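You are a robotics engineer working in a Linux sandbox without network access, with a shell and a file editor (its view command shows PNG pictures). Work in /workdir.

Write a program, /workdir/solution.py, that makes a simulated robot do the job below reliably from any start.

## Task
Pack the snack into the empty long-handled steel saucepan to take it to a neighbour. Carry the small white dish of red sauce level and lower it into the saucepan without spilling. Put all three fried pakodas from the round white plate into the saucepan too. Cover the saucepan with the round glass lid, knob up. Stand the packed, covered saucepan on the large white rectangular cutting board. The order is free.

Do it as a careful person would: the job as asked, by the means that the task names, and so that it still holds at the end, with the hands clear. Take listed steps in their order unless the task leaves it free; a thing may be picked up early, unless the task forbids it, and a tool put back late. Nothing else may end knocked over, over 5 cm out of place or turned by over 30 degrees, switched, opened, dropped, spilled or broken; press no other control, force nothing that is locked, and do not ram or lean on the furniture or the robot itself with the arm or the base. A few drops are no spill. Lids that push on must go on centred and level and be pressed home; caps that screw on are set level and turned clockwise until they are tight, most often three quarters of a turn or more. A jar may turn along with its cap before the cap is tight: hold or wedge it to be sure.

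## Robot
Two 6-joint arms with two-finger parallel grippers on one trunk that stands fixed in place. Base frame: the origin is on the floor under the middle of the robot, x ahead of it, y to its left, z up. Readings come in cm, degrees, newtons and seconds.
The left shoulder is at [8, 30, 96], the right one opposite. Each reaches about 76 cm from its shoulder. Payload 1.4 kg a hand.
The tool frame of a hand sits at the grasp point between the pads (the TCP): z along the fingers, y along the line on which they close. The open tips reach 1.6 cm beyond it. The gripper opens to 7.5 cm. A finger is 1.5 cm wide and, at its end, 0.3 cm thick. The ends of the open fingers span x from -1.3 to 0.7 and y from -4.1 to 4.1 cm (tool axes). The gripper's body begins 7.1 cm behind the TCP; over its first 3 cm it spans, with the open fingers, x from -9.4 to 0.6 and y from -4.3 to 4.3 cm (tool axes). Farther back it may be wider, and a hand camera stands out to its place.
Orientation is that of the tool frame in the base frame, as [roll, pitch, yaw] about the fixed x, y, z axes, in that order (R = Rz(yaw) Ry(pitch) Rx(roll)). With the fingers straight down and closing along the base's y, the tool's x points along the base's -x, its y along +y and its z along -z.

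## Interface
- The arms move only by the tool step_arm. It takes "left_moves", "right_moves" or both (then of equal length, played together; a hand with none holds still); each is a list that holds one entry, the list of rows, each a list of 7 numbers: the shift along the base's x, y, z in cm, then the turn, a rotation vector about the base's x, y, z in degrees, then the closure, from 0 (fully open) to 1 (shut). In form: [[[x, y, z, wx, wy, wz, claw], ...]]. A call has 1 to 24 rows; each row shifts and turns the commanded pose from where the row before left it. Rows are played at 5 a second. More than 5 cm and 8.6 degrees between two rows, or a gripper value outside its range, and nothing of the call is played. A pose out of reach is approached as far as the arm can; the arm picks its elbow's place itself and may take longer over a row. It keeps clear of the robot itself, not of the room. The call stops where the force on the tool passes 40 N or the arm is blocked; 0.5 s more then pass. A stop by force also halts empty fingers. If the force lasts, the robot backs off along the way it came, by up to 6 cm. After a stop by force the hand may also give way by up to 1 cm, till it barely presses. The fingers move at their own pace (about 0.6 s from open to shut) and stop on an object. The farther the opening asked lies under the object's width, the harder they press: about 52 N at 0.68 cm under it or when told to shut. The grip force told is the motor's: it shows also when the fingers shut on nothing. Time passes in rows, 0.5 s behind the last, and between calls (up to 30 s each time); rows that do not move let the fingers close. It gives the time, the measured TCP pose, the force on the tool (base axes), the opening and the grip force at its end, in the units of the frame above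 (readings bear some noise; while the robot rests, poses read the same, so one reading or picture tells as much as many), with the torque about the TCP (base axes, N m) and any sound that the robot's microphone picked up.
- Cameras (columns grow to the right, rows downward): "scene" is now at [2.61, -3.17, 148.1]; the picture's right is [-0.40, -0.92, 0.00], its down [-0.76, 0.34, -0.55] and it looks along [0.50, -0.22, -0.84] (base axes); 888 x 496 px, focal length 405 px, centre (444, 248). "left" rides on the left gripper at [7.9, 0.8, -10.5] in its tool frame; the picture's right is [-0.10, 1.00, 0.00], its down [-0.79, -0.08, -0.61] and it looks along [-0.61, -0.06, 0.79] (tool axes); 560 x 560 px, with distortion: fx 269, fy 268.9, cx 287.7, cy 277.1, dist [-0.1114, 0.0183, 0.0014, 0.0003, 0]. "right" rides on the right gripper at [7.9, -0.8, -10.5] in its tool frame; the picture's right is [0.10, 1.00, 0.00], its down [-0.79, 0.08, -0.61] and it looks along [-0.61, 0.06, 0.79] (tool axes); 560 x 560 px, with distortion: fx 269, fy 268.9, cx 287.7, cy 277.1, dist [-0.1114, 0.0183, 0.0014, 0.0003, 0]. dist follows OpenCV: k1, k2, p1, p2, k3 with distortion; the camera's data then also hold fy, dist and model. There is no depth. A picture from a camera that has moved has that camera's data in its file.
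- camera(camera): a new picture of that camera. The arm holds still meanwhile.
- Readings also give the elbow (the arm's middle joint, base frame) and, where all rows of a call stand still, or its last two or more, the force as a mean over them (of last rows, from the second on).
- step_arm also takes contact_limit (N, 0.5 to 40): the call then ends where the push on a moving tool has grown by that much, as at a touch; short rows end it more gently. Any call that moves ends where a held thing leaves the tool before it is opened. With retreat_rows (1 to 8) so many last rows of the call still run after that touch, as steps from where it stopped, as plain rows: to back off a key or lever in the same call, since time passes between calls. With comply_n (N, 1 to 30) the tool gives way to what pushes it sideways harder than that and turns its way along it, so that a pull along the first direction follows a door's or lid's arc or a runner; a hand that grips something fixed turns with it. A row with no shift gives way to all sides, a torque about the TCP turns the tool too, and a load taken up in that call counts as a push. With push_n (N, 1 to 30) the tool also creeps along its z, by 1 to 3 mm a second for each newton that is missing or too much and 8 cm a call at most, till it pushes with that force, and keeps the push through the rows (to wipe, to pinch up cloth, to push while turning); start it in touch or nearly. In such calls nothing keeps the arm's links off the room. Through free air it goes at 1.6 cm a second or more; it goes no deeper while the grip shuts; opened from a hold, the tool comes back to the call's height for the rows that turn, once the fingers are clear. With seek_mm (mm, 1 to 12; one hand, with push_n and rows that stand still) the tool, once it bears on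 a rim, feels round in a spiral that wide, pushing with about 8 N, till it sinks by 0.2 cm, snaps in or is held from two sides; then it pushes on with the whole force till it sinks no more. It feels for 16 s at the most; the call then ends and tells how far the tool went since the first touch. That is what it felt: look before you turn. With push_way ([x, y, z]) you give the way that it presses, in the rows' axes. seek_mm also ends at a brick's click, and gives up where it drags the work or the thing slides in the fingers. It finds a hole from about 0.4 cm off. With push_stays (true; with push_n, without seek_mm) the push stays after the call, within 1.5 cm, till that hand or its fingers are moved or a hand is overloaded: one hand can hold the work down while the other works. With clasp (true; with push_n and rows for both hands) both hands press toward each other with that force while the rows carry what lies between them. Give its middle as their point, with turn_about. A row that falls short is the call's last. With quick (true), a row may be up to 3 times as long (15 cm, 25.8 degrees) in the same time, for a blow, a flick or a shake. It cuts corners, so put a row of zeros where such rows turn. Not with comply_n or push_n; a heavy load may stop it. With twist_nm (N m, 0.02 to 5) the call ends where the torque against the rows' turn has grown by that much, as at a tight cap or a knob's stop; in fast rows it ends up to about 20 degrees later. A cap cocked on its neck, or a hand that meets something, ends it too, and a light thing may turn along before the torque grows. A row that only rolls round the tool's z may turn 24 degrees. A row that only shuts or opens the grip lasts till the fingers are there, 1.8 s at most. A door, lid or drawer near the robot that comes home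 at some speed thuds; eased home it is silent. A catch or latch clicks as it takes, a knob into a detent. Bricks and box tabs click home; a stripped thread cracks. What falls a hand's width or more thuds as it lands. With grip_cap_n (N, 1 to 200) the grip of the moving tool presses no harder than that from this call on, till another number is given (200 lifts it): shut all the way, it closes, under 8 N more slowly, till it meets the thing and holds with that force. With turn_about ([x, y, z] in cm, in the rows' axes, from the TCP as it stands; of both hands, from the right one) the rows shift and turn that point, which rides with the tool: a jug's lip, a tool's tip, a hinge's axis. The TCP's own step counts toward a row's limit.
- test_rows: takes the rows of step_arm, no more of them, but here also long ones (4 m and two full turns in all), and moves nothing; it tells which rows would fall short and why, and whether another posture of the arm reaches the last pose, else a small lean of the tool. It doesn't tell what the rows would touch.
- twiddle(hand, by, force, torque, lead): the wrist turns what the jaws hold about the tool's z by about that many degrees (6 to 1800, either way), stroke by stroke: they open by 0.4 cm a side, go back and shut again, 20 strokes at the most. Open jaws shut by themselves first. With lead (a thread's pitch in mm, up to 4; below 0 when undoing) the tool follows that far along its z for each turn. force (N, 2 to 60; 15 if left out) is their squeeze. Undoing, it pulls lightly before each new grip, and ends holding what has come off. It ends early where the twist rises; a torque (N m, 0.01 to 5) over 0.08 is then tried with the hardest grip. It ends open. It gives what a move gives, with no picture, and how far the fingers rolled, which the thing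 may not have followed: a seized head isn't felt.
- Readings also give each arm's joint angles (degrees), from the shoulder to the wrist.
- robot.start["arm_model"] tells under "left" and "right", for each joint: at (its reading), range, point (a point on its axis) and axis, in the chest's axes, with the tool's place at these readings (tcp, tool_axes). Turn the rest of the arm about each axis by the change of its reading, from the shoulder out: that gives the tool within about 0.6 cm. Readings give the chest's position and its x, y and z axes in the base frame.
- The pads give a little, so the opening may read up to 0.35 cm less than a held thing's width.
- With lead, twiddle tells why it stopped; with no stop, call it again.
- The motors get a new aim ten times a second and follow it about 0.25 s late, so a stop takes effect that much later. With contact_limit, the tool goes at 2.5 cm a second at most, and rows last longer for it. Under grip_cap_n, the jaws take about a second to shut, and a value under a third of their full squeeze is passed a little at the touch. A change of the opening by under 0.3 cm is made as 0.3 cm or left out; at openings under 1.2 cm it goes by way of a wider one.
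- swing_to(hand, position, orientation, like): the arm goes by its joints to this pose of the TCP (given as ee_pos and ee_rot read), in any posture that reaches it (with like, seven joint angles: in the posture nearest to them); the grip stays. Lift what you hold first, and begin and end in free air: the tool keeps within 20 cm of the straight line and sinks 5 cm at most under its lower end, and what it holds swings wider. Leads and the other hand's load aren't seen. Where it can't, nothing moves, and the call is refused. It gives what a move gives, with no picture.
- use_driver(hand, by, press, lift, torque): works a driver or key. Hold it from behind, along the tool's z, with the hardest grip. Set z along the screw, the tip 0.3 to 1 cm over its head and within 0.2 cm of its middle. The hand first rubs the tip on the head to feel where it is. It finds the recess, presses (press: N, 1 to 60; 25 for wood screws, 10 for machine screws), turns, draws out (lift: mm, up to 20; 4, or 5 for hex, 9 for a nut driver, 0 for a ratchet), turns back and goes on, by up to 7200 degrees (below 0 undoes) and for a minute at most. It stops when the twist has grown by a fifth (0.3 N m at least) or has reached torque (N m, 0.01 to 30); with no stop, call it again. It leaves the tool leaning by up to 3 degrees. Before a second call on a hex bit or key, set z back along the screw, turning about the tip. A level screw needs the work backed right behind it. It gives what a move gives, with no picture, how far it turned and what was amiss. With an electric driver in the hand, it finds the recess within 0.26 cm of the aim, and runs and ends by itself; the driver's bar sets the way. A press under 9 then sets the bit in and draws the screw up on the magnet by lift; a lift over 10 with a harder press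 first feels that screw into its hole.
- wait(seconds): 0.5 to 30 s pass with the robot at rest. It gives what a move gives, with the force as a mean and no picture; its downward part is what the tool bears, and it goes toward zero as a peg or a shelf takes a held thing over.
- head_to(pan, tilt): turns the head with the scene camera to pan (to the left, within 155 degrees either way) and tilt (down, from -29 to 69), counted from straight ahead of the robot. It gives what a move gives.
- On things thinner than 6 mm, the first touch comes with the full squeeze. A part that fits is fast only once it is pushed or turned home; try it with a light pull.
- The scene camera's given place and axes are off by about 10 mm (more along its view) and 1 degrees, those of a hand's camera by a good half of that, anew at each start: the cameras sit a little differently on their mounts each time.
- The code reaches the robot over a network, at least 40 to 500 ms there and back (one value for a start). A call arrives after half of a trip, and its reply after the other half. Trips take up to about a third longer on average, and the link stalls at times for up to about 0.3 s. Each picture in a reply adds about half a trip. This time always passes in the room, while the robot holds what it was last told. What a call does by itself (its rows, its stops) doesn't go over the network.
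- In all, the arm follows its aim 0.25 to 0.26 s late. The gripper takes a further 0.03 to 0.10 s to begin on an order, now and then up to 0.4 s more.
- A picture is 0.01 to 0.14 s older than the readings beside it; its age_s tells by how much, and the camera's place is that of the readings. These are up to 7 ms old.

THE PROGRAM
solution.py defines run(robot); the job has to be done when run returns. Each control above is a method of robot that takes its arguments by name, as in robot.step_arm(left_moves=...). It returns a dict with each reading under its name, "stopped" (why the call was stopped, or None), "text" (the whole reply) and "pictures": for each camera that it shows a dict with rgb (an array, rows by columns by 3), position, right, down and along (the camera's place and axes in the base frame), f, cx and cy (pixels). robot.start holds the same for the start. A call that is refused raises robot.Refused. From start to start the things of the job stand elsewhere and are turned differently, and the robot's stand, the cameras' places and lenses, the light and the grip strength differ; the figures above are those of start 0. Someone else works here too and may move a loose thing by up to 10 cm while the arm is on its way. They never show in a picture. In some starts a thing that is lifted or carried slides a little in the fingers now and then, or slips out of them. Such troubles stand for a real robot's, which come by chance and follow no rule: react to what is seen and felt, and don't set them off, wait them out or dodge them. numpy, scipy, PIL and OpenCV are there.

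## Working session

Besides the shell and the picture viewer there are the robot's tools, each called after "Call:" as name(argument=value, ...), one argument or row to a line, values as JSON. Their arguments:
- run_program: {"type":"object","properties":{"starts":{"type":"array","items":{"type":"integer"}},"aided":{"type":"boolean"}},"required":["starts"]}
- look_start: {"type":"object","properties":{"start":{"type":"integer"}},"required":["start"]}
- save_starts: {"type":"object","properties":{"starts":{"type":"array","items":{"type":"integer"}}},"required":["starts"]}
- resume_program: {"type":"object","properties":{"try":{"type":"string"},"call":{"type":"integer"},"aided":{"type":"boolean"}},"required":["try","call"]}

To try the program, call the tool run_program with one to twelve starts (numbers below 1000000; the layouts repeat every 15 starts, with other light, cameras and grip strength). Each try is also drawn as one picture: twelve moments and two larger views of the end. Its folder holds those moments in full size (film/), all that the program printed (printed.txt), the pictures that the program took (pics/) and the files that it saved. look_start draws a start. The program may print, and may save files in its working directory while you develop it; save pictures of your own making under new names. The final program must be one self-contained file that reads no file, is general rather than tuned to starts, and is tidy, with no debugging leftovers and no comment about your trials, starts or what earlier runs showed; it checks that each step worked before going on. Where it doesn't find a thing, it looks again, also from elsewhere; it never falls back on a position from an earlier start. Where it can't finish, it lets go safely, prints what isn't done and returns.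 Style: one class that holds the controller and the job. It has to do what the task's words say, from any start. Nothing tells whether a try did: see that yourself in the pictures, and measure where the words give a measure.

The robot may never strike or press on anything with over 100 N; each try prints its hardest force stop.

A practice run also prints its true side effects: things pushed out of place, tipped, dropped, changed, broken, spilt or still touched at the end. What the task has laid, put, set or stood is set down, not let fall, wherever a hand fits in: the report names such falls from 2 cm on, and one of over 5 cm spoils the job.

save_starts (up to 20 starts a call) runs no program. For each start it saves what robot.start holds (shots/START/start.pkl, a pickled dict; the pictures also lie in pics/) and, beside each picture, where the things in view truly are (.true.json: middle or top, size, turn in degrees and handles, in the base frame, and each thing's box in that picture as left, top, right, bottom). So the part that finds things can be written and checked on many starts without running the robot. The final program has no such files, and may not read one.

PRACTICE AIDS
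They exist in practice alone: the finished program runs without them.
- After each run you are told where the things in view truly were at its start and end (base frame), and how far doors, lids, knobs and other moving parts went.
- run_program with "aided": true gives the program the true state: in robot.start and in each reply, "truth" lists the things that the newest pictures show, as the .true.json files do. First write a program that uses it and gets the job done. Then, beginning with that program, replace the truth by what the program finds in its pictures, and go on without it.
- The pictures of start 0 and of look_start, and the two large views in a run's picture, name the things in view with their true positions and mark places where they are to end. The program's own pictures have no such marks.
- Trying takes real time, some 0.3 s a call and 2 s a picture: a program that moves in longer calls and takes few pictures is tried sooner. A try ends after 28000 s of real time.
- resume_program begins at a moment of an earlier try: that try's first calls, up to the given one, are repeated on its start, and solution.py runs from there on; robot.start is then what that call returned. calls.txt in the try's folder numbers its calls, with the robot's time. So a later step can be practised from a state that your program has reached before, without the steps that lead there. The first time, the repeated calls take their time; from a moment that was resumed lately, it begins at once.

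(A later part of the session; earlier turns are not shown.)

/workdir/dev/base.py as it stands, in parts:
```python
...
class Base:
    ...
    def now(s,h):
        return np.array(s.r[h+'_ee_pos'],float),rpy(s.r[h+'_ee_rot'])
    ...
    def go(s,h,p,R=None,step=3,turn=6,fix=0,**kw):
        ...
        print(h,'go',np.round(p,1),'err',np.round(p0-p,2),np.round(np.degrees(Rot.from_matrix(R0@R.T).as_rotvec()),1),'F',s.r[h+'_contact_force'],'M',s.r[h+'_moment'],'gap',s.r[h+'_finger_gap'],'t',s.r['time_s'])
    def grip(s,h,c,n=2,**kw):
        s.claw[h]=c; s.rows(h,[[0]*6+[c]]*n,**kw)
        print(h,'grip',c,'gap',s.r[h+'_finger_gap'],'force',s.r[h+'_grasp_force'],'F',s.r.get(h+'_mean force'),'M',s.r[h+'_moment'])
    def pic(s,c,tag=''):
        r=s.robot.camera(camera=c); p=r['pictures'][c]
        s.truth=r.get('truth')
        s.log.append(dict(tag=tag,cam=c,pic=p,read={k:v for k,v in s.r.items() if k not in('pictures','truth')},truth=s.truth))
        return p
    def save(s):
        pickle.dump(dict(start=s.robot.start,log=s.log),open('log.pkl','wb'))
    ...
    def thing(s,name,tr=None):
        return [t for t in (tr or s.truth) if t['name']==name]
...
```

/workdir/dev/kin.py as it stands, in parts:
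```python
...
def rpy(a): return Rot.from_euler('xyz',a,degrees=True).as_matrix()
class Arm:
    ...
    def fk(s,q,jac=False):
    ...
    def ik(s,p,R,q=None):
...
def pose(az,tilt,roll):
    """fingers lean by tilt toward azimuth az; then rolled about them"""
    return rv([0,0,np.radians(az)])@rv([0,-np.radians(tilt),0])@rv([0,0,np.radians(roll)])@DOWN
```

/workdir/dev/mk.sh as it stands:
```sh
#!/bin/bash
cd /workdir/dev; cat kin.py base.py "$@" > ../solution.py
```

```bash
cd /workdir/dev && cat > view.py <<'EOF'
import pickle,sys,glob,numpy as np,cv2
from PIL import Image
def load(n):
    return pickle.load(open(glob.glob(f'/workdir/runs/{int(n):03d}_*/log.pkl')[0],'rb'))
def sheet(ims,cols,path,scale=1):
    h=max(i.shape[0] for i in ims);w=max(i.shape[1] for i in ims)
    rows=(len(ims)+cols-1)//cols
    W=np.zeros((rows*h,cols*w,3),np.uint8)
    for k,i in enumerate(ims): W[(k//cols)*h:(k//cols)*h+i.shape[0],(k%cols)*w:(k%cols)*w+i.shape[1]]=i
    if scale!=1: W=cv2.resize(W,None,fx=scale,fy=scale,interpolation=cv2.INTER_AREA if scale<1 else cv2.INTER_CUBIC)
    Image.fromarray(W).save(path)
def label(im,t):
    im=im.copy(); cv2.putText(im,t,(4,16),0,0.55,(0,0,0),3);cv2.putText(im,t,(4,16),0,0.55,(0,255,0),1); return im
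def up(e):
    im=e['pic']['rgb']
    return im if e['cam']=='scene' else np.ascontiguousarray(im[::-1,::-1])
if __name__=='__main__':
    L=load(sys.argv[1])['log']
    if len(sys.argv)==2:
        print([(i,e['cam'][0],e['tag']) for i,e in enumerate(L)])
    else:
        idx=eval(sys.argv[2]); cols=int(sys.argv[3]) if len(sys.argv)>3 else 3
        sheet([label(up(L[i]),f"{i} {L[i]['cam']} {L[i]['tag']}") for i in idx],cols,'/workdir/pics/v.png',float(sys.argv[4]) if len(sys.argv)>4 else 1)
EOF
ls ../runs/003_start9; python3 view.py 3; python3 view.py 3 "[1,3,4,6,7,9,11,13,15]" 3
```

```text
calls.txt
film
film.png
log.pkl
pics
printed.txt
solution.py
[(0, 's', ''), (1, 'l', 'plate'), (2, 's', ''), (3, 'l', 'plate'), (4, 'l', 'dish'), (5, 's', ''), (6, 'l', 'dish'), (7, 'l', 'dish'), (8, 's', ''), (9, 'l', 'dish'), (10, 's', ''), (11, 'l', 'dish'), (12, 's', ''), (13, 'l', 'pan'), (14, 's', ''), (15, 'r', 'lid'), (16, 's', ''), (17, 'r', 'lid'), (18, 'r', 'lid'), (19, 's', ''), (20, 'r', 'pan'), (21, 's', ''), (22, 'r', 'board'), (23, 's', '')]
```

View /workdir/pics/v.png

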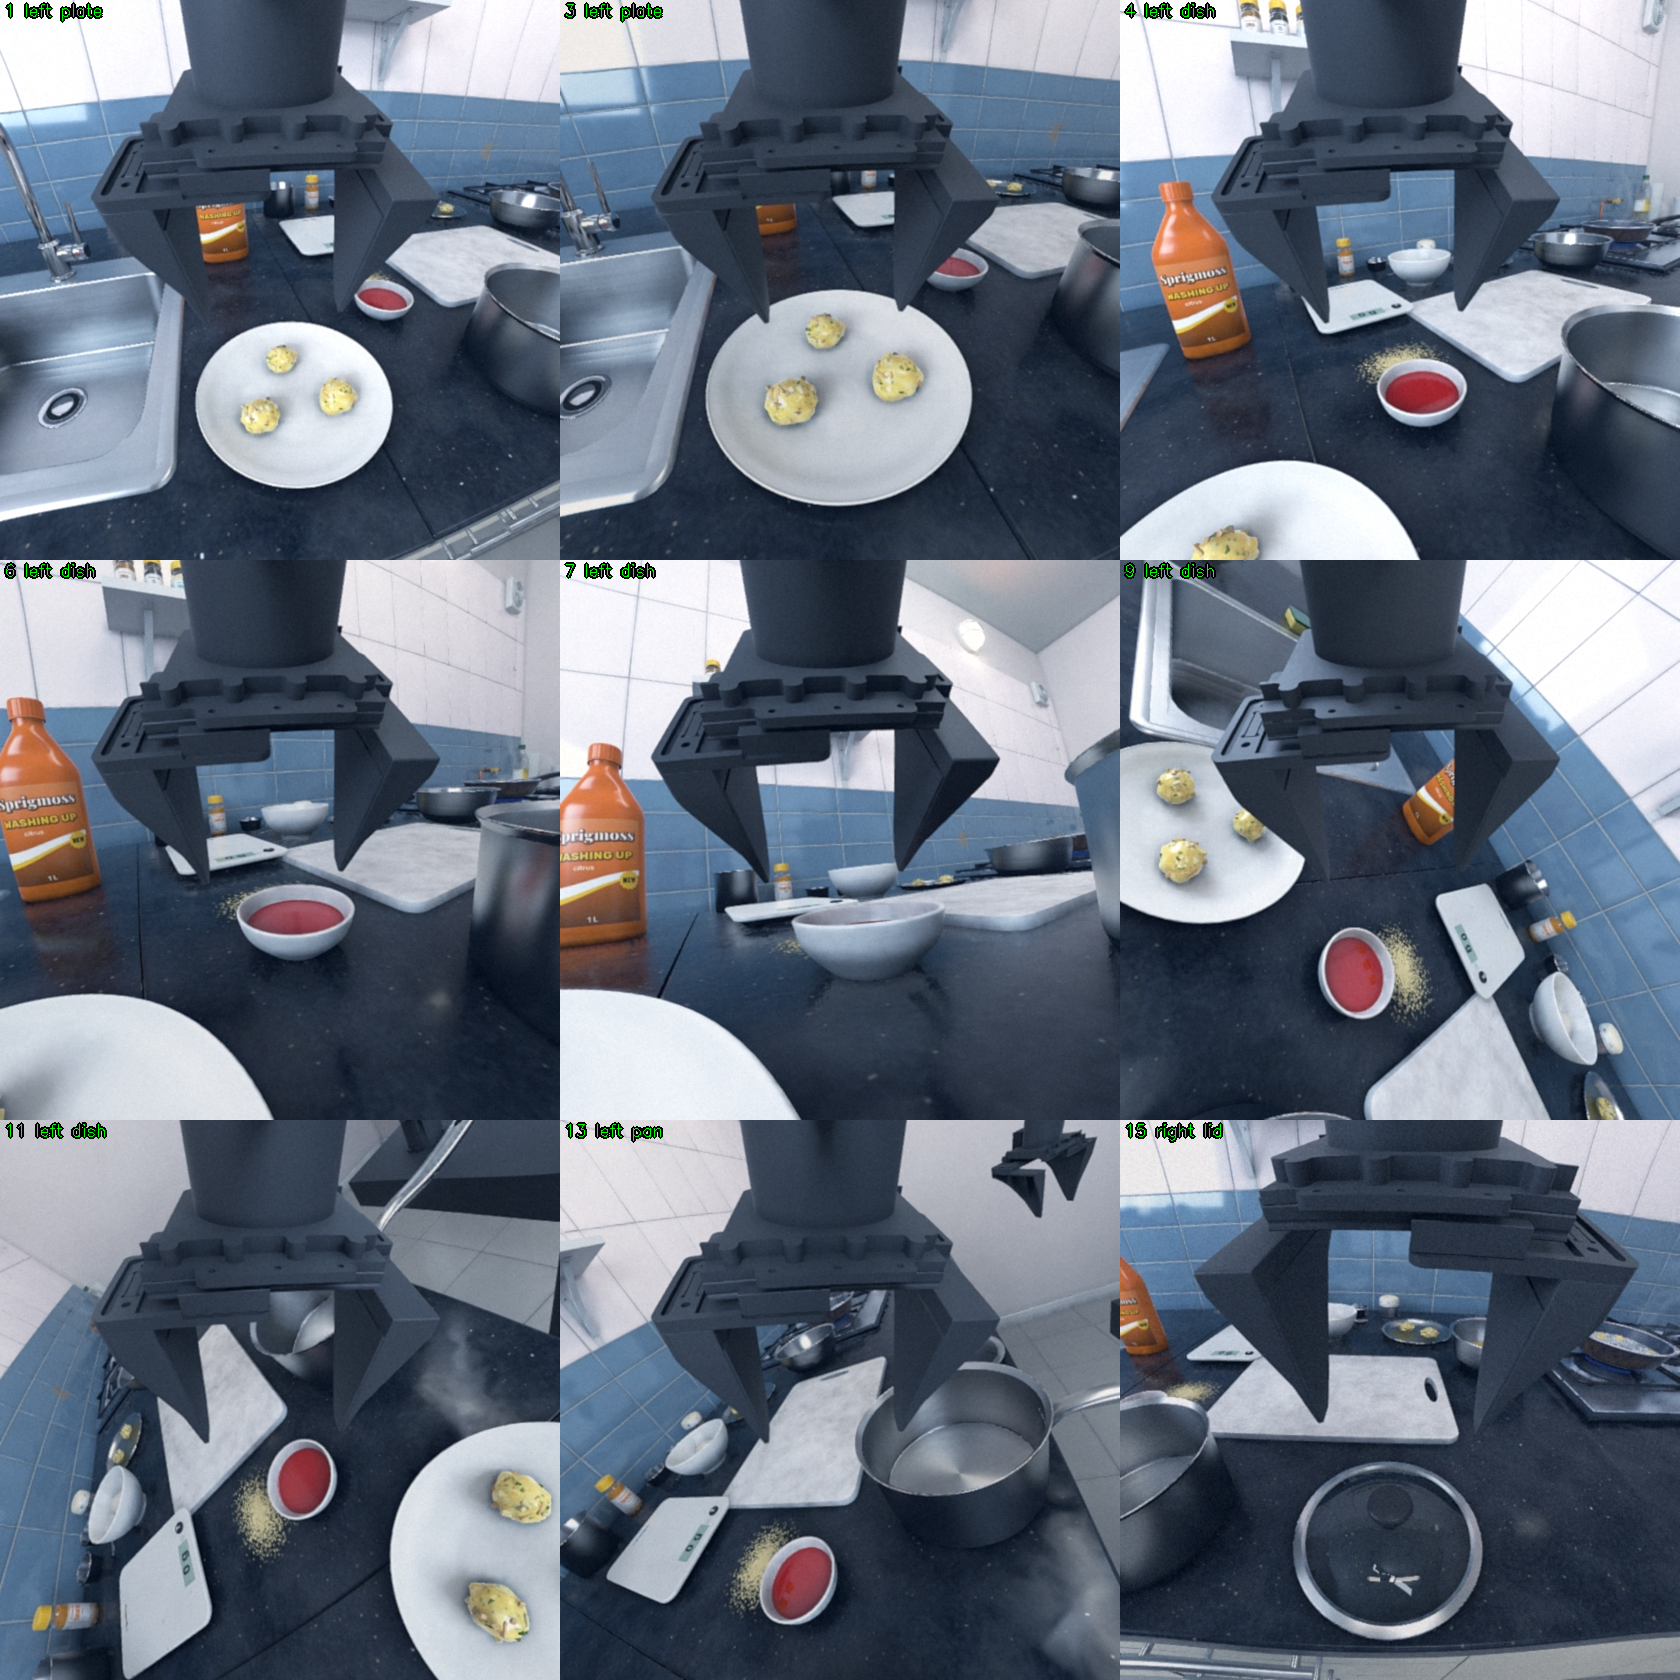

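```bash
cd /workdir/dev && python3 -c "
from kin import *
import pickle
np.set_printoptions(precision=2,suppress=True,linewidth=200)
for i in range(15):
    s=pickle.load(open(f'../shots/{i}/start.pkl','rb'))
    for h in ['left','right']:
        p=s['pictures'][h];R=rpy(s[h+'_ee_rot']);t=np.array(s[h+'_ee_pos'])
        print(i,h[0],R.T@(p['position']-t),R.T@p['along'],p['f'],p['cx'],p['cy'],end=' | ')
    print()
"
python3 - <<'EOF'
import sys; sys.path.insert(0,'/workdir/dev')
from view import *
L=load(3)['log']
ims=[cv2.resize(up(L[i]),(560,560)) for i in (17,18,20,22)]
ims.append(cv2.resize(up(L[7])[290:450,220:400],(560,498),interpolation=cv2.INTER_CUBIC))
g=(255*(up(L[18])[230:480,150:400]/255.)**0.55).astype(np.uint8)
ims.append(cv2.resize(g,(560,560),interpolation=cv2.INTER_CUBIC))
sheet(ims,3,'/workdir/pics/v.png')
EOF
```

```text
0 l [  7.94   0.82 -10.45] [-0.61 -0.06  0.79] 269.0 287.7 277.1 | 0 r [  7.84  -0.87 -10.48] [-0.61  0.06  0.79] 269.0 287.7 277.1 | 
1 l [  7.89   0.77 -10.46] [-0.61 -0.06  0.79] 269.0 287.7 277.1 | 1 r [  7.98  -0.83 -10.47] [-0.61  0.06  0.79] 269.0 287.7 277.1 | 
2 l [  7.9    0.77 -10.45] [-0.61 -0.06  0.79] 269.0 287.7 277.1 | 2 r [  8.02  -0.79 -10.48] [-0.61  0.06  0.79] 269.0 287.7 277.1 | 
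3 l [  7.93   0.84 -10.44] [-0.61 -0.06  0.79] 269.0 287.7 277.1 | 3 r [  7.9   -0.93 -10.47] [-0.61  0.06  0.79] 269.0 287.7 277.1 | 
4 l [  7.92   0.75 -10.45] [-0.61 -0.06  0.79] 269.0 287.7 277.1 | 4 r [  7.96  -0.7  -10.46] [-0.61  0.06  0.79] 269.0 287.7 277.1 | 
5 l [  7.93   0.8  -10.45] [-0.61 -0.06  0.79] 269.0 287.7 277.1 | 5 r [  7.84  -0.84 -10.47] [-0.61  0.06  0.79] 269.0 287.7 277.1 | 
6 l [  7.97   0.77 -10.4 ] [-0.61 -0.06  0.79] 269.0 287.7 277.1 | 6 r [  7.8   -0.71 -10.45] [-0.61  0.06  0.79] 269.0 287.7 277.1 | 
7 l [  7.88   0.74 -10.44] [-0.61 -0.06  0.79] 269.0 287.7 277.1 | 7 r [  7.97  -0.73 -10.47] [-0.61  0.06  0.79] 269.0 287.7 277.1 | 
8 l [  7.93   0.79 -10.43] [-0.61 -0.06  0.79] 269.0 287.7 277.1 | 8 r [  7.89  -0.84 -10.46] [-0.61  0.06  0.79] 269.0 287.7 277.1 | 
9 l [  7.86   0.77 -10.37] [-0.61 -0.06  0.79] 269.0 287.7 277.1 | 9 r [  8.02  -0.82 -10.47] [-0.61  0.06  0.79] 269.0 287.7 277.1 | 
10 l [  7.91   0.74 -10.43] [-0.61 -0.06  0.79] 269.0 287.7 277.1 | 10 r [  7.99  -0.65 -10.47] [-0.61  0.06  0.79] 269.0 287.7 277.1 | 
11 l [  7.92   0.78 -10.44] [-0.61 -0.06  0.79] 269.0 287.7 277.1 | 11 r [  7.83  -0.76 -10.46] [-0.61  0.06  0.79] 269.0 287.7 277.1 | 
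12 l [  7.71   0.74 -10.23] [-0.61 -0.06  0.79] 269.0 287.7 277.1 | 12 r [  7.88  -0.86 -10.45] [-0.61  0.06  0.79] 269.0 287.7 277.1 | 
13 l [  7.95   0.78 -10.42] [-0.61 -0.06  0.79] 269.0 287.7 277.1 | 13 r [  7.79  -0.82 -10.49] [-0.61  0.06  0.79] 269.0 287.7 277.1 | 
14 l [  7.94   0.76 -10.43] [-0.61 -0.06  0.79] 269.0 287.7 277.1 | 14 r [  7.83  -0.75 -10.49] [-0.61  0.06  0.79] 269.0 287.7 277.1 | 
```

View /workdir/pics/v.png

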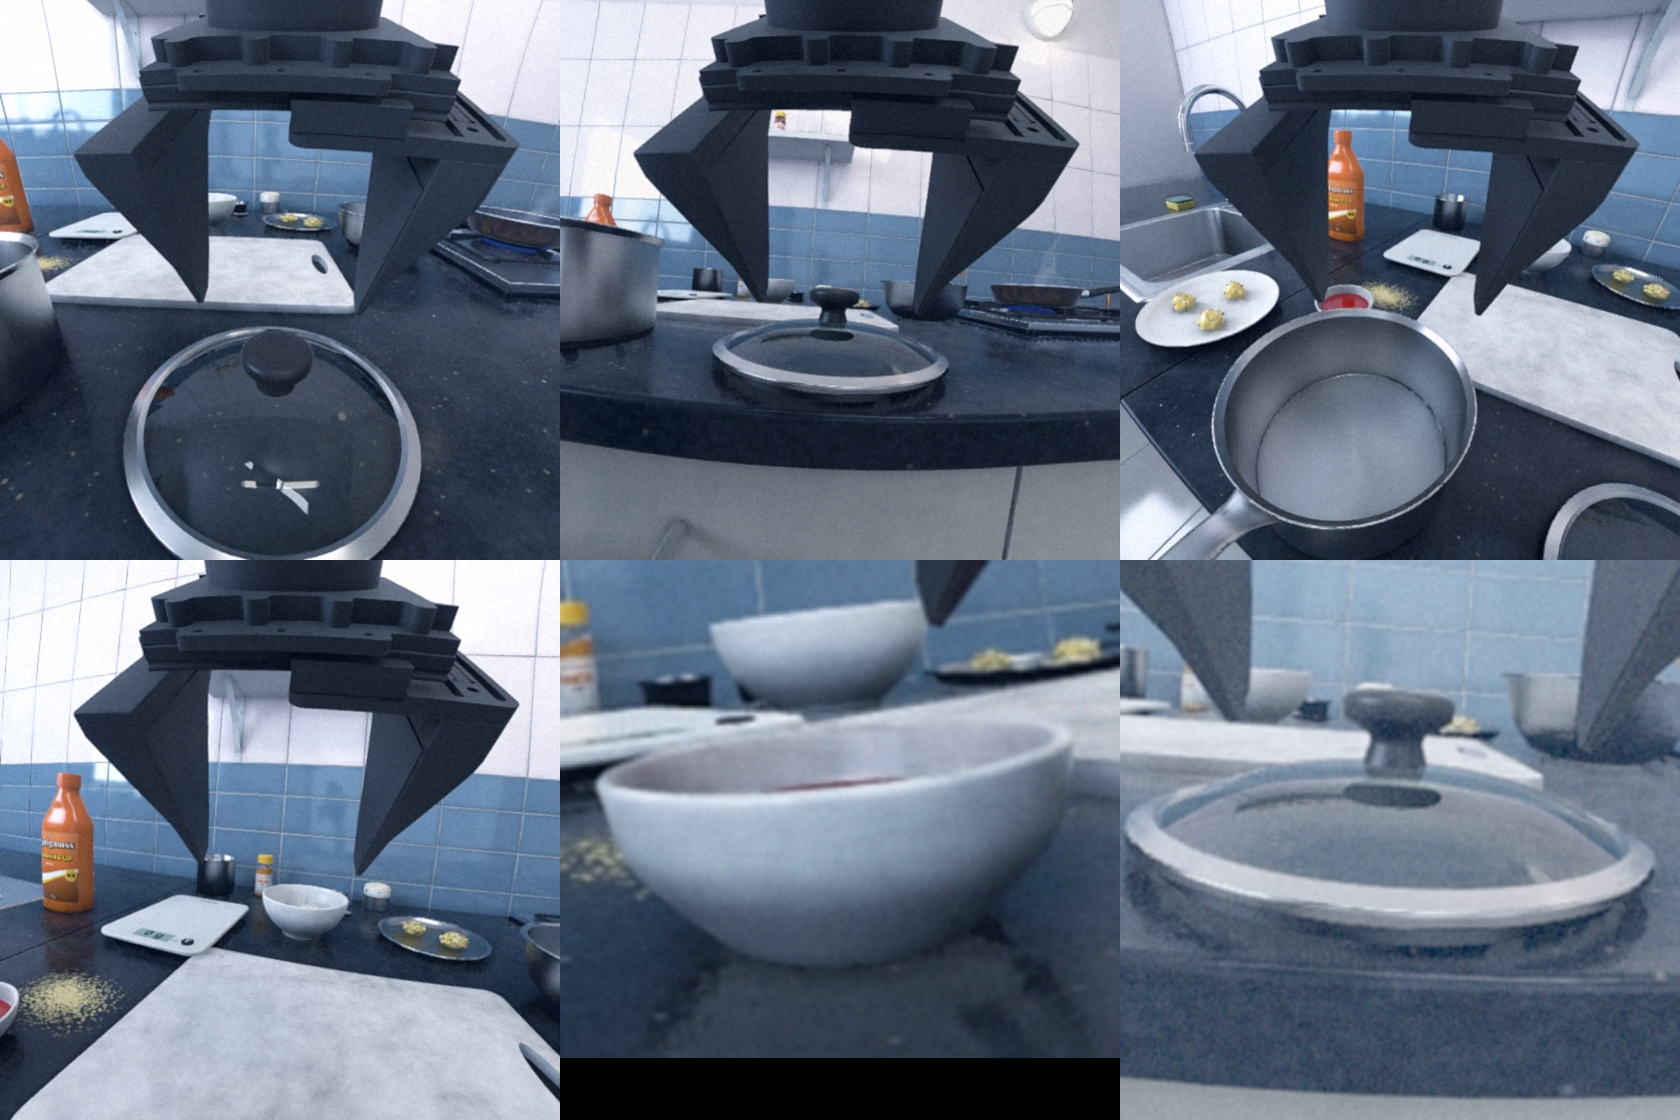

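```bash
cd /workdir/dev && python3 - <<'EOF'
from view import *
from kin import *
np.set_printoptions(precision=2,suppress=True,linewidth=200)
D=load(3);L=D['log']
for e in L:
    h=e['cam']
    if h=='scene':continue
    a=Arm(D['start']['arm_model'][h]);r=e['read']
    q=np.radians(np.array(r[h+'_joint angles'])[[0,1,3,4,5,6]])
    p,R=a.fk(q);Rr=rpy(r[h+'_ee_rot']);c=e['pic']
    print(h,np.degrees(q),p-r[h+'_ee_pos'],np.degrees(Rot.from_matrix(R@Rr.T).as_rotvec()),Rr.T@(c['position']-r[h+'_ee_pos']),Rr.T@c['along'])
print(L[4]['truth'][:2])
EOF
ls ../runs/003_start9/pics | head -20
```

```text
left [ 8.5 23.  62.5 74.1 90.1  0.4] [0.02 0.02 0.01] [ 0.05 -0.   -0.05] [  7.87   0.8  -10.4 ] [-0.61 -0.06  0.79]
left [10.6 28.2 71.7 60.  90.7  2.6] [ 0.02  0.04 -0.  ] [ 0.04 -0.01 -0.01] [  7.88   0.8  -10.38] [-0.61 -0.06  0.79]
left [22.9 45.9 34.8 64.6 90.8  0.6] [-0.02 -0.03  0.01] [ 0.06 -0.03 -0.02] [  7.88   0.75 -10.38] [-0.61 -0.06  0.79]
left [23.8 44.6 56.  39.4 90.8  0.9] [-0.03 -0.03 -0.04] [-0.    0.11 -0.16] [  7.9    0.81 -10.38] [-0.61 -0.06  0.79]
left [23.6 38.  83.3 -1.2 91.4  0.5] [-0.03 -0.04 -0.  ] [ 0.01 -0.01 -0.07] [  7.91   0.77 -10.37] [-0.61 -0.06  0.79]
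left [16.9 26.9 70.6 42.8 86.5 86.3] [ 0.01  0.04 -0.03] [ 0.06 -0.05  0.02] [  7.86   0.81 -10.4 ] [-0.61 -0.06  0.79]
left [ 28.8  27.3  70.7  42.7  94.4 -84.9] [-0.01 -0.01  0.01] [ 0.06 -0.02  0.03] [  7.88   0.77 -10.39] [-0.61 -0.06  0.79]
left [ 37.4  49.8  18.1  78.9  96.3 -36.5] [-0.02  0.   -0.  ] [0.01 0.05 0.04] [  7.93   0.62 -10.22] [-0.61 -0.07  0.79]
right [-6.4 14.  70.2 75.8 89.7 -1.2] [-0.03  0.03 -0.05] [-0.03  0.1  -0.04] [  8.02  -0.82 -10.5 ] [-0.61  0.06  0.79]
right [-5.9  8.4 98.4 43.5 89.4 -0.8] [-0.03  0.01 -0.01] [-0.05 -0.   -0.01] [  8.03  -0.83 -10.58] [-0.61  0.06  0.79]
right [ -9.  -29.8 150.8   3.7  86.7  -2.2] [-0.03 -0.02 -0.05] [-0.04  0.04 -0.  ] [  7.98  -0.85 -10.53] [-0.61  0.06  0.79]
right [24.  29.2 49.5 76.2 89.5 -0.7] [-0.   -0.   -0.03] [0.06 0.02 0.  ] [  8.03  -0.8  -10.51] [-0.61  0.06  0.79]
right [ 9.8 42.9 38.  48.9 90.1 -0.1] [-0.    0.    0.01] [-0.01 -0.    0.04] [  7.99  -0.84 -10.56] [-0.61  0.06  0.79]
[{'name': 'dip dish', 'centre': [62.0, 4.0, 88.5], 'size': [8.5, 8.3, 3.0], 'yaw': -90.0, 'tilt': 0, 'foot_top_z': [87.0, 90.0]}, {'name': 'saucepan', 'centre': [38.2, -8.6, 91.9], 'size': [34.4, 17.8, 9.7], 'yaw': 178.0, 'tilt': 0, 'foot_top_z': [87.0, 96.7], 'handles': [[27.3, -8.2, 95.5]]}]
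000_left.json
000_left.png
000_right.json
000_right.png
000_scene.json
000_scene.png
006_scene.json
006_scene.png
009_left.json
009_left.png
010_scene.json
010_scene.png
013_left.json
013_left.png
017_left.json
017_left.png
018_scene.json
018_scene.png
021_left.json
021_left.png
```

```bash
cd /workdir/dev && python3 - <<'EOF'
s=open('base.py').read()
s=s.replace("    def grip(s,h,c","""    def jrows(s,h,p,R,n=None):
        a=s.arm[h];q0=s.q(h);q1,e=a.ik(np.array(p,float),R,q0)
        if e>0.1: print('   unreachable',h,p,round(e,1))
        for n in ([n] if n else range(1,200)):
            P=[a.fk(q0+(q1-q0)*k/n) for k in range(n+1)]
            rows=[[*(b[0]-c[0]),*np.degrees(Rot.from_matrix(b[1]@c[1].T).as_rotvec()),s.claw[h]] for c,b in zip(P,P[1:])]
            A=np.array(rows)
            if np.linalg.norm(A[:,:3],axis=1).max()<4 and np.linalg.norm(A[:,3:6],axis=1).max()<8: break
        return rows
    def jgo(s,h,p,R,fix=0):
        s.rows(h,s.jrows(h,p,R)+[[0]*6+[s.claw[h]]]*2)
        if fix: s.go(h,p,R,fix=fix-1)
    def grip(s,h,c""")
open('base.py','w').write(s)
EOF
cat > e2.py <<'EOF'
def main(b):
    L,Rr='left','right'; T=b.truth
    b.go(L,b.now(L)[0]*[1,1,0]+[0,0,102],pose(0,15,0)); b.go(Rr,b.now(Rr)[0]*[1,1,0]+[0,0,102],pose(0,15,0))
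    b.jgo(L,[40,32,118],pose(0,85,0)); b.jgo(Rr,[40,-32,118],pose(0,85,0))
    for h in (L,Rr):
        for c in (0,0.5,0.9):
            b.grip(h,c,4); b.pic(h,'wall')
        b.grip(h,0)
    b.jgo(Rr,[20,-54,104],pose(-60,20,0)); b.jgo(L,[20,54,104],pose(60,20,0))
    b.r=b.robot.head_to(pan=-8,tilt=55)
    b.pic('scene')
    T=b.truth
    dish=np.array(b.thing('dip dish',T)[0]['centre']);pl=np.array(b.thing('side plate',T)[0]['centre']);lid=np.array(b.thing('saucepan lid',T)[0]['centre'])
    t=b.thing('saucepan',T)[0];y=np.radians(t['yaw']);pan=np.array(t['centre'])-8.3*np.array([np.cos(y),np.sin(y),0])
    def view(h,c,z,back,tilt,roll,tag):
        az=b.az(h,c);u=np.array([np.cos(np.radians(az)),np.sin(np.radians(az)),0])
        p=np.array([c[0],c[1],z])-back*u
        while b.arm[h].ik(p,pose(az,tilt,roll),b.q(h))[1]>0.05 or b.arm[h].ik(p,pose(az,tilt,roll),b.q(h))[0][2]<0.5: 
            tilt+=4
            if tilt>70: return
        b.jgo(h,p,pose(az,tilt,roll)); b.pic(h,tag)
    view(L,pl,104,4,20,0,'plate'); view(L,pl,97,2,15,0,'plate'); view(L,pl,104,0,20,-60,'plate')
    view(L,dish,106,8,30,0,'dish'); view(L,dish,106,8,30,80,'dish');view(L,dish,106,8,30,-80,'dish')
    view(L,pan,107,6,25,-70,'pan');view(L,pan,107,6,25,0,'pan');view(L,pan,107,6,25,70,'pan')
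    b.jgo(L,[25,45,108],pose(30,30,0))
    view(Rr,lid,106,2,20,0,'lid');view(Rr,lid,100,2,30,0,'lid');view(Rr,lid,106,2,30,70,'lid')
    view(Rr,pan,107,4,25,70,'pan');view(Rr,pan,107,4,25,0,'pan');view(Rr,pan,107,4,25,-70,'pan')
    view(Rr,[64,-20,0],107,2,40,0,'board');view(Rr,[64,-20,0],107,2,40,70,'board');view(Rr,[64,-20,0],107,2,40,-70,'board')
EOF
./mk.sh e2.py
```

```text
(no output)
```

Call:
run_program(
  starts=[0,2,5,7,8,14],
  aided=true,
)

```text
start 0: the program crashed; ended at 32 s after 22 calls; force stops 0; side effects: none; picture: runs/004_start0/film.png
truly, at the start (base frame, cm): dip dish middle [62.0, 4.0, 88.5], turned -90.0 degrees; saucepan middle [37.2, -6.0, 91.9], turned 172.0 degrees; pakoda middle [49.0, 25.3, 88.9], turned -90.0 degrees; pakoda middle [49.0, 17.3, 88.8], turned -90.0 degrees; pakoda middle [55.5, 21.3, 88.9], turned -90.0 degrees; saucepan lid middle [45.6, -46.4, 89.9], turned -20.0 degrees; board top [72.0, -25.1, 88.1], turned -90.0 degrees; side plate middle [51.5, 21.3, 88.0], turned -90.0 degrees; top drawer middle [60.2, -17.0, 75.2], slid to 0.0 (shut 0.0, open 47.5); plastic board middle [72.0, -25.1, 87.5], turned -90.0 degrees; second drawer middle [60.2, -17.0, 61.4], slid to 0.0 (shut 0.0, open 47.5)
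truly, at the end (base frame, cm): dip dish middle [62.0, 4.0, 88.5], turned -90.0 degrees; saucepan middle [37.2, -6.0, 91.9], turned 172.0 degrees; pakoda middle [49.0, 25.3, 88.9], turned -90.0 degrees; pakoda middle [49.0, 17.3, 88.8], turned -90.0 degrees; pakoda middle [55.5, 21.3, 88.9], turned -90.0 degrees; saucepan lid middle [45.6, -46.4, 89.9], turned -20.0 degrees; board top [72.0, -25.1, 88.1], turned -90.0 degrees
truly, parts that move: top drawer slides from 0 (shut) to 475 (open) mm: 0 at the start, 0 to 0 on the way, 0 at the end; second drawer slides from 0 (shut) to 475 (open) mm: 0 at the start, 0 to 0 on the way, 0 at the end
left go [ 30.7  29.7 102. ] err [ 0.03 -0.04 -0.42] [-0.2  0.7 -0.2] F [1.1, 0.5, -3.2] M [-0.05, -0.02, 0.0] gap 7.49 t 1.8
right go [ 30.7 -30.  102. ] err [ 0.03  0.01 -0.46] [0.2 0.5 0.1] F [-0.7, 0.5, -2.6] M [0.01, -0.03, -0.01] gap 7.49 t 3.7
left grip 0 gap 7.49 force 0.0 F [1.59, -1.24, 2.02] M [-0.01, 0.06, 0.03]
left grip 0.5 gap 3.79 force 0.0 F [1.54, -1.33, 1.94] M [-0.05, 0.06, 0.06]
left grip 0.9 gap 0.79 force 0.0 F [0.6, -0.49, 0.36] M [-0.03, 0.01, 0.02]
left grip 0 gap 7.49 force 0.1 F [0.06, -1.0, -0.95] M [0.03, -0.01, 0.03]
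right grip 0 gap 7.49 force 0.0 F [0.85, 0.89, 1.42] M [-0.01, 0.07, -0.02]
right grip 0.5 gap 3.79 force 0.1 F [0.96, -0.03, 1.99] M [0.0, 0.01, -0.04]
right grip 0.9 gap 0.79 force 0.0 F [0.56, -0.04, 0.99] M [-0.03, 0.04, 0.03]
right grip 0 gap 7.49 force 0.2 F [0.55, 0.19, 1.32] M [-0.01, 0.05, -0.01]
Traceback (most recent call last):
  File "solution.py", line 96, in run
    try: main(b)
         ~~~~^^^
  File "solution.py", line 110, in main
    dish=np.array(b.thing('dip dish',T)[0]['centre']);pl=np.array(b.thing('side plate',T)[0]['centre']);lid=np.array(b.thing('saucepan lid',T)[0]['centre'])
                                                                  ~~~~~~~~~~~~~~~~~~~~~~~^^^
IndexError: list index out of range

start 2: the program crashed; ended at 38 s after 22 calls; force stops 0; side effects: none; picture: runs/004_start2/film.png
truly, at the start (base frame, cm): dip dish middle [67.0, 9.0, 88.5], turned -90.0 degrees; saucepan middle [48.5, -5.3, 91.9], turned -101.0 degrees; pakoda middle [54.0, 30.3, 88.9], turned -90.0 degrees; pakoda middle [54.0, 22.3, 88.8], turned -90.0 degrees; pakoda middle [60.5, 26.3, 88.9], turned -90.0 degrees; saucepan lid middle [51.0, -45.1, 89.9], turned -86.0 degrees; board top [77.0, -20.1, 88.1], turned -90.0 degrees; side plate middle [56.5, 26.3, 88.0], turned -90.0 degrees; top drawer middle [65.2, -12.0, 75.2], slid to 0.0 (shut 0.0, open 47.5); plastic board middle [77.0, -20.1, 87.5], turned -90.0 degrees; second drawer middle [65.2, -12.0, 61.4], slid to 0.0 (shut 0.0, open 47.5)
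truly, at the end (base frame, cm): dip dish middle [67.0, 9.0, 88.5], turned -90.0 degrees; saucepan middle [48.5, -5.3, 91.9], turned -101.0 degrees; pakoda middle [54.0, 30.3, 88.9], turned -90.0 degrees; pakoda middle [54.0, 22.3, 88.8], turned -90.0 degrees; pakoda middle [60.5, 26.3, 88.9], turned -90.0 degrees; saucepan lid middle [51.0, -45.1, 89.9], turned -86.0 degrees; board top [77.0, -20.1, 88.1], turned -90.0 degrees
truly, parts that move: top drawer slides from 0 (shut) to 475 (open) mm: 0 at the start, 0 to 0 on the way, 0 at the end; second drawer slides from 0 (shut) to 475 (open) mm: 0 at the start, 0 to 0 on the way, 0 at the end
left go [ 39.7  30.  102. ] err [ 0.09 -0.07 -0.61] [ 0.3  0.7 -0.1] F [0.5, -0.5, -1.9] M [0.0, -0.02, 0.01] gap 7.51 t 2.0
right go [ 39.9 -30.3 102. ] err [ 0.1  -0.07 -0.41] [-0.3  0.8 -0.2] F [1.6, -0.6, -2.0] M [-0.03, -0.04, -0.01] gap 7.51 t 4.1
left grip 0 gap 7.51 force 0.0 F [1.48, -1.34, 2.13] M [0.01, 0.09, 0.02]
left grip 0.5 gap 3.81 force 0.1 F [1.29, 0.09, 2.38] M [-0.01, 0.07, 0.0]
left grip 0.9 gap 0.81 force 0.0 F [1.63, -0.13, 2.64] M [-0.01, 0.06, 0.05]
left grip 0 gap 7.51 force 0.0 F [0.69, -0.62, 0.79] M [0.02, -0.02, 0.03]
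right grip 0 gap 7.51 force 0.0 F [1.04, 1.03, 1.56] M [-0.04, 0.04, -0.05]
right grip 0.5 gap 3.81 force 0.1 F [1.48, 0.79, 2.48] M [-0.03, 0.09, -0.04]
right grip 0.9 gap 0.81 force 0.2 F [1.04, -0.21, 1.9] M [-0.02, 0.05, 0.0]
right grip 0 gap 7.45 force 0.0 F [0.27, 0.37, -0.3] M [-0.01, 0.02, -0.02]
Traceback (most recent call last):
  File "solution.py", line 96, in run
    try: main(b)
         ~~~~^^^
  File "solution.py", line 110, in main
    dish=np.array(b.thing('dip dish',T)[0]['centre']);pl=np.array(b.thing('side plate',T)[0]['centre']);lid=np.array(b.thing('saucepan lid',T)[0]['centre'])
                                                                  ~~~~~~~~~~~~~~~~~~~~~~~^^^
IndexError: list index out of range

start 5: the program crashed; ended at 36 s after 22 calls; force stops 0; side effects: none; picture: runs/004_start5/film.png
truly, at the start (base frame, cm): dip dish middle [62.0, 4.0, 88.5], turned -90.0 degrees; saucepan middle [55.3, -5.0, 91.9], turned 0.0 degrees; pakoda middle [49.0, 25.3, 88.9], turned -90.0 degrees; pakoda middle [49.0, 17.3, 88.8], turned -90.0 degrees; pakoda middle [55.5, 21.3, 88.9], turned -90.0 degrees; saucepan lid middle [43.8, -36.3, 89.9], turned -167.0 degrees; board top [72.0, -25.1, 88.1], turned -90.0 degrees; side plate middle [51.5, 21.3, 88.0], turned -90.0 degrees; top drawer middle [60.2, -17.0, 75.2], slid to 0.0 (shut 0.0, open 47.5); plastic board middle [72.0, -25.1, 87.5], turned -90.0 degrees; second drawer middle [60.2, -17.0, 61.4], slid to 0.0 (shut 0.0, open 47.5)
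truly, at the end (base frame, cm): dip dish middle [62.0, 4.0, 88.5], turned -90.0 degrees; saucepan middle [55.3, -5.0, 91.9], turned 0.0 degrees; pakoda middle [49.0, 25.3, 88.9], turned -90.0 degrees; pakoda middle [49.0, 17.3, 88.8], turned -90.0 degrees; pakoda middle [55.5, 21.3, 88.9], turned -90.0 degrees; saucepan lid middle [43.8, -36.3, 89.9], turned -167.0 degrees; board top [72.0, -25.1, 88.1], turned -90.0 degrees
truly, parts that move: top drawer slides from 0 (shut) to 475 (open) mm: 0 at the start, 0 to 0 on the way, 0 at the end; second drawer slides from 0 (shut) to 475 (open) mm: 0 at the start, 0 to 0 on the way, 0 at the end
left go [ 30.4  29.9 102. ] err [ 0.    0.05 -0.33] [-0.1  0.5  0.1] F [0.9, 0.5, -1.8] M [-0.01, -0.04, -0.01] gap 7.51 t 1.9
right go [ 30.6 -30.3 102. ] err [ 0.03  0.08 -0.32] [ 0.   0.4 -0.1] F [1.9, -0.1, 0.6] M [-0.02, -0.04, -0.03] gap 7.51 t 3.9
left grip 0 gap 7.51 force 0.1 F [1.33, -0.98, 2.17] M [0.03, 0.06, 0.05]
left grip 0.5 gap 3.8 force 0.1 F [0.12, -1.33, -0.12] M [0.02, 0.02, 0.07]
left grip 0.9 gap 0.79 force 0.0 F [0.33, -0.44, 0.04] M [0.02, -0.02, 0.02]
left grip 0 gap 7.51 force 0.0 F [-0.1, -0.64, -0.16] M [0.0, 0.02, 0.06]
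right grip 0 gap 7.51 force 0.1 F [1.47, 0.84, 2.09] M [0.02, 0.05, -0.06]
right grip 0.5 gap 3.8 force 0.1 F [1.78, 1.34, 2.69] M [-0.01, 0.08, -0.01]
right grip 0.9 gap 0.79 force 0.3 F [1.45, 0.44, 2.27] M [-0.02, 0.09, 0.01]
right grip 0 gap 7.45 force 0.0 F [0.44, 0.87, 0.92] M [0.0, 0.06, -0.02]
Traceback (most recent call last):
  File "solution.py", line 96, in run
    try: main(b)
         ~~~~^^^
  File "solution.py", line 110, in main
    dish=np.array(b.thing('dip dish',T)[0]['centre']);pl=np.array(b.thing('side plate',T)[0]['centre']);lid=np.array(b.thing('saucepan lid',T)[0]['centre'])
                                                                  ~~~~~~~~~~~~~~~~~~~~~~~^^^
IndexError: list index out of range

start 7: the program crashed; ended at 35 s after 22 calls; force stops 0; side effects: none; picture: runs/004_start7/film.png
truly, at the start (base frame, cm): dip dish middle [62.0, -1.0, 88.5], turned -90.0 degrees; saucepan middle [55.3, -10.0, 91.9], turned 0.0 degrees; pakoda middle [49.0, 20.3, 88.9], turned -90.0 degrees; pakoda middle [49.0, 12.3, 88.8], turned -90.0 degrees; pakoda middle [55.5, 16.3, 88.9], turned -90.0 degrees; saucepan lid middle [45.0, -50.6, 89.9], turned -109.0 degrees; board top [72.0, -30.1, 88.1], turned -90.0 degrees; side plate middle [51.5, 16.3, 88.0], turned -90.0 degrees; top drawer middle [60.2, -22.0, 75.2], slid to 0.0 (shut 0.0, open 47.5); second drawer middle [60.2, -22.0, 61.4], slid to 0.0 (shut 0.0, open 47.5); plastic board middle [72.0, -30.1, 87.5], turned -90.0 degrees
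truly, at the end (base frame, cm): dip dish middle [62.0, -1.0, 88.5], turned -90.0 degrees; saucepan middle [55.3, -10.0, 91.9], turned 0.0 degrees; pakoda middle [49.0, 20.3, 88.9], turned -90.0 degrees; pakoda middle [49.0, 12.3, 88.8], turned -90.0 degrees; pakoda middle [55.5, 16.3, 88.9], turned -90.0 degrees; saucepan lid middle [45.0, -50.6, 89.9], turned -109.0 degrees; board top [72.0, -30.1, 88.1], turned -90.0 degrees
truly, parts that move: top drawer slides from 0 (shut) to 475 (open) mm: 0 at the start, 0 to 0 on the way, 0 at the end; second drawer slides from 0 (shut) to 475 (open) mm: 0 at the start, 0 to 0 on the way, 0 at the end
left go [ 30.7  29.8 102. ] err [ 0.08  0.   -0.35] [-0.2  0.4 -0.3] F [1.1, 0.3, -0.2] M [0.01, -0.04, -0.08] gap 7.49 t 1.9
right go [ 30.7 -30.  102. ] err [-0.08 -0.16 -0.33] [-0.1  0.4 -0. ] F [1.8, 0.3, -0.8] M [-0.04, -0.04, -0.02] gap 7.49 t 4.0
left grip 0 gap 7.49 force 0.0 F [1.16, -1.28, 1.96] M [-0.09, 0.08, 0.02]
left grip 0.5 gap 3.78 force 0.0 F [0.7, -0.55, 1.32] M [-0.01, 0.09, 0.01]
left grip 0.9 gap 0.82 force 0.0 F [-0.34, -0.61, -0.94] M [-0.03, -0.01, 0.01]
left grip 0 gap 7.49 force 0.1 F [-0.62, -0.72, -1.25] M [-0.03, -0.02, 0.01]
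right grip 0 gap 7.49 force 0.0 F [0.95, -0.17, 1.79] M [-0.01, 0.04, 0.0]
right grip 0.5 gap 3.78 force 0.1 F [1.24, 0.02, 2.37] M [0.03, 0.07, -0.01]
right grip 0.9 gap 0.82 force 0.0 F [1.36, -0.24, 2.49] M [0.0, 0.05, 0.0]
right grip 0 gap 7.49 force 0.0 F [-0.04, 0.45, 0.16] M [0.0, -0.04, -0.02]
Traceback (most recent call last):
  File "solution.py", line 96, in run
    try: main(b)
         ~~~~^^^
  File "solution.py", line 110, in main
    dish=np.array(b.thing('dip dish',T)[0]['centre']);pl=np.array(b.thing('side plate',T)[0]['centre']);lid=np.array(b.thing('saucepan lid',T)[0]['centre'])
                                                                  ~~~~~~~~~~~~~~~~~~~~~~~^^^
IndexError: list index out of range

start 8: the program crashed; ended at 36 s after 22 calls; force stops 0; side effects: none; picture: runs/004_start8/film.png
truly, at the start (base frame, cm): dip dish middle [68.4, 10.1, 88.5], turned -82.0 degrees; saucepan middle [55.3, -5.0, 91.9], turned 0.0 degrees; pakoda middle [49.0, 25.3, 88.9], turned -90.0 degrees; pakoda middle [49.0, 17.3, 88.8], turned -90.0 degrees; pakoda middle [55.5, 21.3, 88.9], turned -90.0 degrees; saucepan lid middle [45.7, -47.8, 89.9], turned 4.0 degrees; board top [72.0, -25.1, 88.1], turned -90.0 degrees; side plate middle [51.5, 21.3, 88.0], turned -90.0 degrees; top drawer middle [60.2, -17.0, 75.2], slid to 0.0 (shut 0.0, open 47.5); plastic board middle [72.0, -25.1, 87.5], turned -90.0 degrees; second drawer middle [60.2, -17.0, 61.4], slid to 0.0 (shut 0.0, open 47.5)
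truly, at the end (base frame, cm): dip dish middle [68.4, 10.1, 88.5], turned -82.0 degrees; saucepan middle [55.3, -5.0, 91.9], turned 0.0 degrees; pakoda middle [49.0, 25.3, 88.9], turned -90.0 degrees; pakoda middle [49.0, 17.3, 88.8], turned -90.0 degrees; pakoda middle [55.5, 21.3, 88.9], turned -90.0 degrees; saucepan lid middle [45.7, -47.8, 89.9], turned 4.0 degrees; board top [72.0, -25.1, 88.1], turned -90.0 degrees
truly, parts that move: top drawer slides from 0 (shut) to 475 (open) mm: 0 at the start, 0 to 0 on the way, 0 at the end; second drawer slides from 0 (shut) to 475 (open) mm: 0 at the start, 0 to 0 on the way, 0 at the end
left go [ 30.7  30.  102. ] err [ 0.1  -0.09 -0.33] [ 0.1  0.7 -0.2] F [-0.5, 0.3, -2.6] M [0.01, -0.05, -0.06] gap 7.49 t 2.0
right go [ 30.7 -30.  102. ] err [ 0.    0.09 -0.31] [-0.   0.5  0.2] F [-2.7, 0.2, -3.3] M [-0.01, -0.09, 0.05] gap 7.49 t 4.0
left grip 0 gap 7.49 force 0.1 F [1.02, -0.36, 1.74] M [-0.01, 0.04, 0.0]
left grip 0.5 gap 3.81 force 0.2 F [0.76, -0.01, 1.16] M [-0.03, 0.09, -0.04]
left grip 0.9 gap 0.8 force 0.1 F [0.73, -0.21, 1.5] M [-0.06, 0.04, 0.01]
left grip 0 gap 7.49 force 0.0 F [1.28, -0.13, 2.19] M [-0.04, 0.07, 0.0]
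right grip 0 gap 7.49 force 0.1 F [0.95, 0.94, 1.83] M [0.0, 0.06, 0.01]
right grip 0.5 gap 3.81 force 0.1 F [0.06, 0.64, -0.17] M [-0.01, -0.03, -0.04]
right grip 0.9 gap 0.8 force 0.0 F [0.19, 0.38, 0.05] M [-0.04, 0.01, -0.01]
right grip 0 gap 7.49 force 0.1 F [0.25, 0.83, 0.36] M [-0.04, 0.01, -0.04]
Traceback (most recent call last):
  File "solution.py", line 96, in run
    try: main(b)
         ~~~~^^^
  File "solution.py", line 110, in main
    dish=np.array(b.thing('dip dish',T)[0]['centre']);pl=np.array(b.thing('side plate',T)[0]['centre']);lid=np.array(b.thing('saucepan lid',T)[0]['centre'])
                                                                  ~~~~~~~~~~~~~~~~~~~~~~~^^^
IndexError: list index out of range

start 14: the program ran to its end; ended at 103 s after 59 calls; force stops 0; side effects: none; picture: runs/004_start14/film.png
truly, at the start (base frame, cm): dip dish middle [70.8, 15.4, 88.5], turned 86.0 degrees; saucepan middle [37.5, -2.9, 91.9], turned 150.0 degrees; pakoda middle [49.0, 30.3, 88.9], turned -90.0 degrees; pakoda middle [49.0, 22.3, 88.8], turned -90.0 degrees; pakoda middle [55.5, 26.3, 88.9], turned -90.0 degrees; saucepan lid middle [44.7, -33.7, 89.9], turned 84.0 degrees; board top [72.0, -20.1, 88.1], turned -90.0 degrees; side plate middle [51.5, 26.3, 88.0], turned -90.0 degrees; top drawer middle [60.2, -12.0, 75.2], slid to 0.0 (shut 0.0, open 47.5); plastic board middle [72.0, -20.1, 87.5], turned -90.0 degrees; second drawer middle [60.2, -12.0, 61.4], slid to 0.0 (shut 0.0, open 47.5)
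truly, at the end (base frame, cm): dip dish middle [70.8, 15.4, 88.5], turned 86.0 degrees; saucepan middle [37.5, -2.9, 91.9], turned 150.0 degrees; pakoda middle [49.0, 30.3, 88.9], turned -90.0 degrees; pakoda middle [49.0, 22.3, 88.8], turned -90.0 degrees; pakoda middle [55.5, 26.3, 88.9], turned -90.0 degrees; saucepan lid middle [44.7, -33.7, 89.9], turned 84.0 degrees; board top [72.0, -20.1, 88.1], turned -90.0 degrees; plastic board middle [72.0, -20.1, 87.5], turned -90.0 degrees; top drawer middle [60.2, -12.0, 75.2], slid to 0.0 (shut 0.0, open 47.5); kitchen scale tare button middle [83.4, 0.6, 88.9], slid to -0.0 (shut 0.0, open 0.2); side plate middle [51.5, 26.3, 88.0], turned -90.0 degrees; egg middle [96.5, -12.4, 89.8], turned 150.0 degrees; egg bowl middle [98.0, -13.5, 90.4], turned -90.0 degrees; batter bowl middle [83.0, -51.0, 91.1], turned -90.0 degrees; egg middle [99.2, -15.4, 89.7], turned -29.0 degrees; kitchen scale middle [92.0, 6.1, 87.9], turned -90.0 degrees
truly, parts that move: top drawer slides from 0 (shut) to 475 (open) mm: 0 at the start, 0 to 0 on the way, 0 at the end; second drawer slides from 0 (shut) to 475 (open) mm: 0 at the start, 0 to 0 on the way, 0 at the end; kitchen scale tare button slides from 0 (shut) to 2 (open) mm: -0 at the start, -0 to -0 on the way, -0 at the end
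left go [ 30.7  30.  102. ] err [ 0.07  0.01 -0.36] [ 0.3  0.5 -0.2] F [-1.0, -0.7, -2.0] M [0.03, -0.05, -0.02] gap 7.5 t 1.9
right go [ 30.6 -29.9 102. ] err [-0.06  0.01 -0.41] [-0.   0.6  0. ] F [-1.5, 0.3, -3.4] M [0.05, -0.08, 0.02] gap 7.5 t 3.9
left grip 0 gap 7.5 force 0.0 F [1.09, -1.47, 1.5] M [0.06, 0.06, 0.03]
left grip 0.5 gap 3.81 force 0.0 F [1.19, -0.53, 2.41] M [0.02, 0.04, -0.02]
left grip 0.9 gap 0.81 force 0.0 F [1.58, -0.44, 2.62] M [-0.02, 0.02, 0.02]
left grip 0 gap 7.5 force 0.1 F [-0.03, -0.55, -0.59] M [0.04, 0.0, 0.02]
right grip 0 gap 7.5 force 0.2 F [1.04, 0.5, 2.18] M [0.04, 0.06, -0.02]
right grip 0.5 gap 3.81 force 0.0 F [1.34, 0.92, 2.63] M [0.04, 0.07, -0.01]
right grip 0.9 gap 0.81 force 0.1 F [0.91, 0.17, 0.37] M [0.0, -0.02, 0.0]
right grip 0 gap 7.45 force 0.0 F [0.96, 0.37, 0.24] M [0.0, -0.04, -0.03]
```

```bash
cd /workdir/dev && python3 - <<'EOF'
import re
s=open('view.py').read()
s=s.replace("""def load(n):
    return pickle.load(open(glob.glob(f'/workdir/runs/{int(n):03d}_*/log.pkl')[0],'rb'))""","""def folder(n):
    n=str(n).split(':')
    return glob.glob(f'/workdir/runs/{int(n[0]):03d}_'+('start'+n[1] if len(n)>1 else '*'))[0]
def load(n):
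    return pickle.load(open(folder(n)+'/log.pkl','rb'))""")
open('view.py','w').write(s)
EOF
python3 - <<'EOF'
import sys; sys.path.insert(0,'/workdir/dev')
from view import *
L=load('4:0')['log'];M=load('4:2')['log']
a=np.hstack([up(L[0]),up(L[2]),up(M[3])])
b=np.hstack([up(L[6]),up(M[6])])[:,:1680]
Image.fromarray(np.vstack([a,b])).save('/workdir/pics/v.png')
EOF
```

```text
(no output)
```

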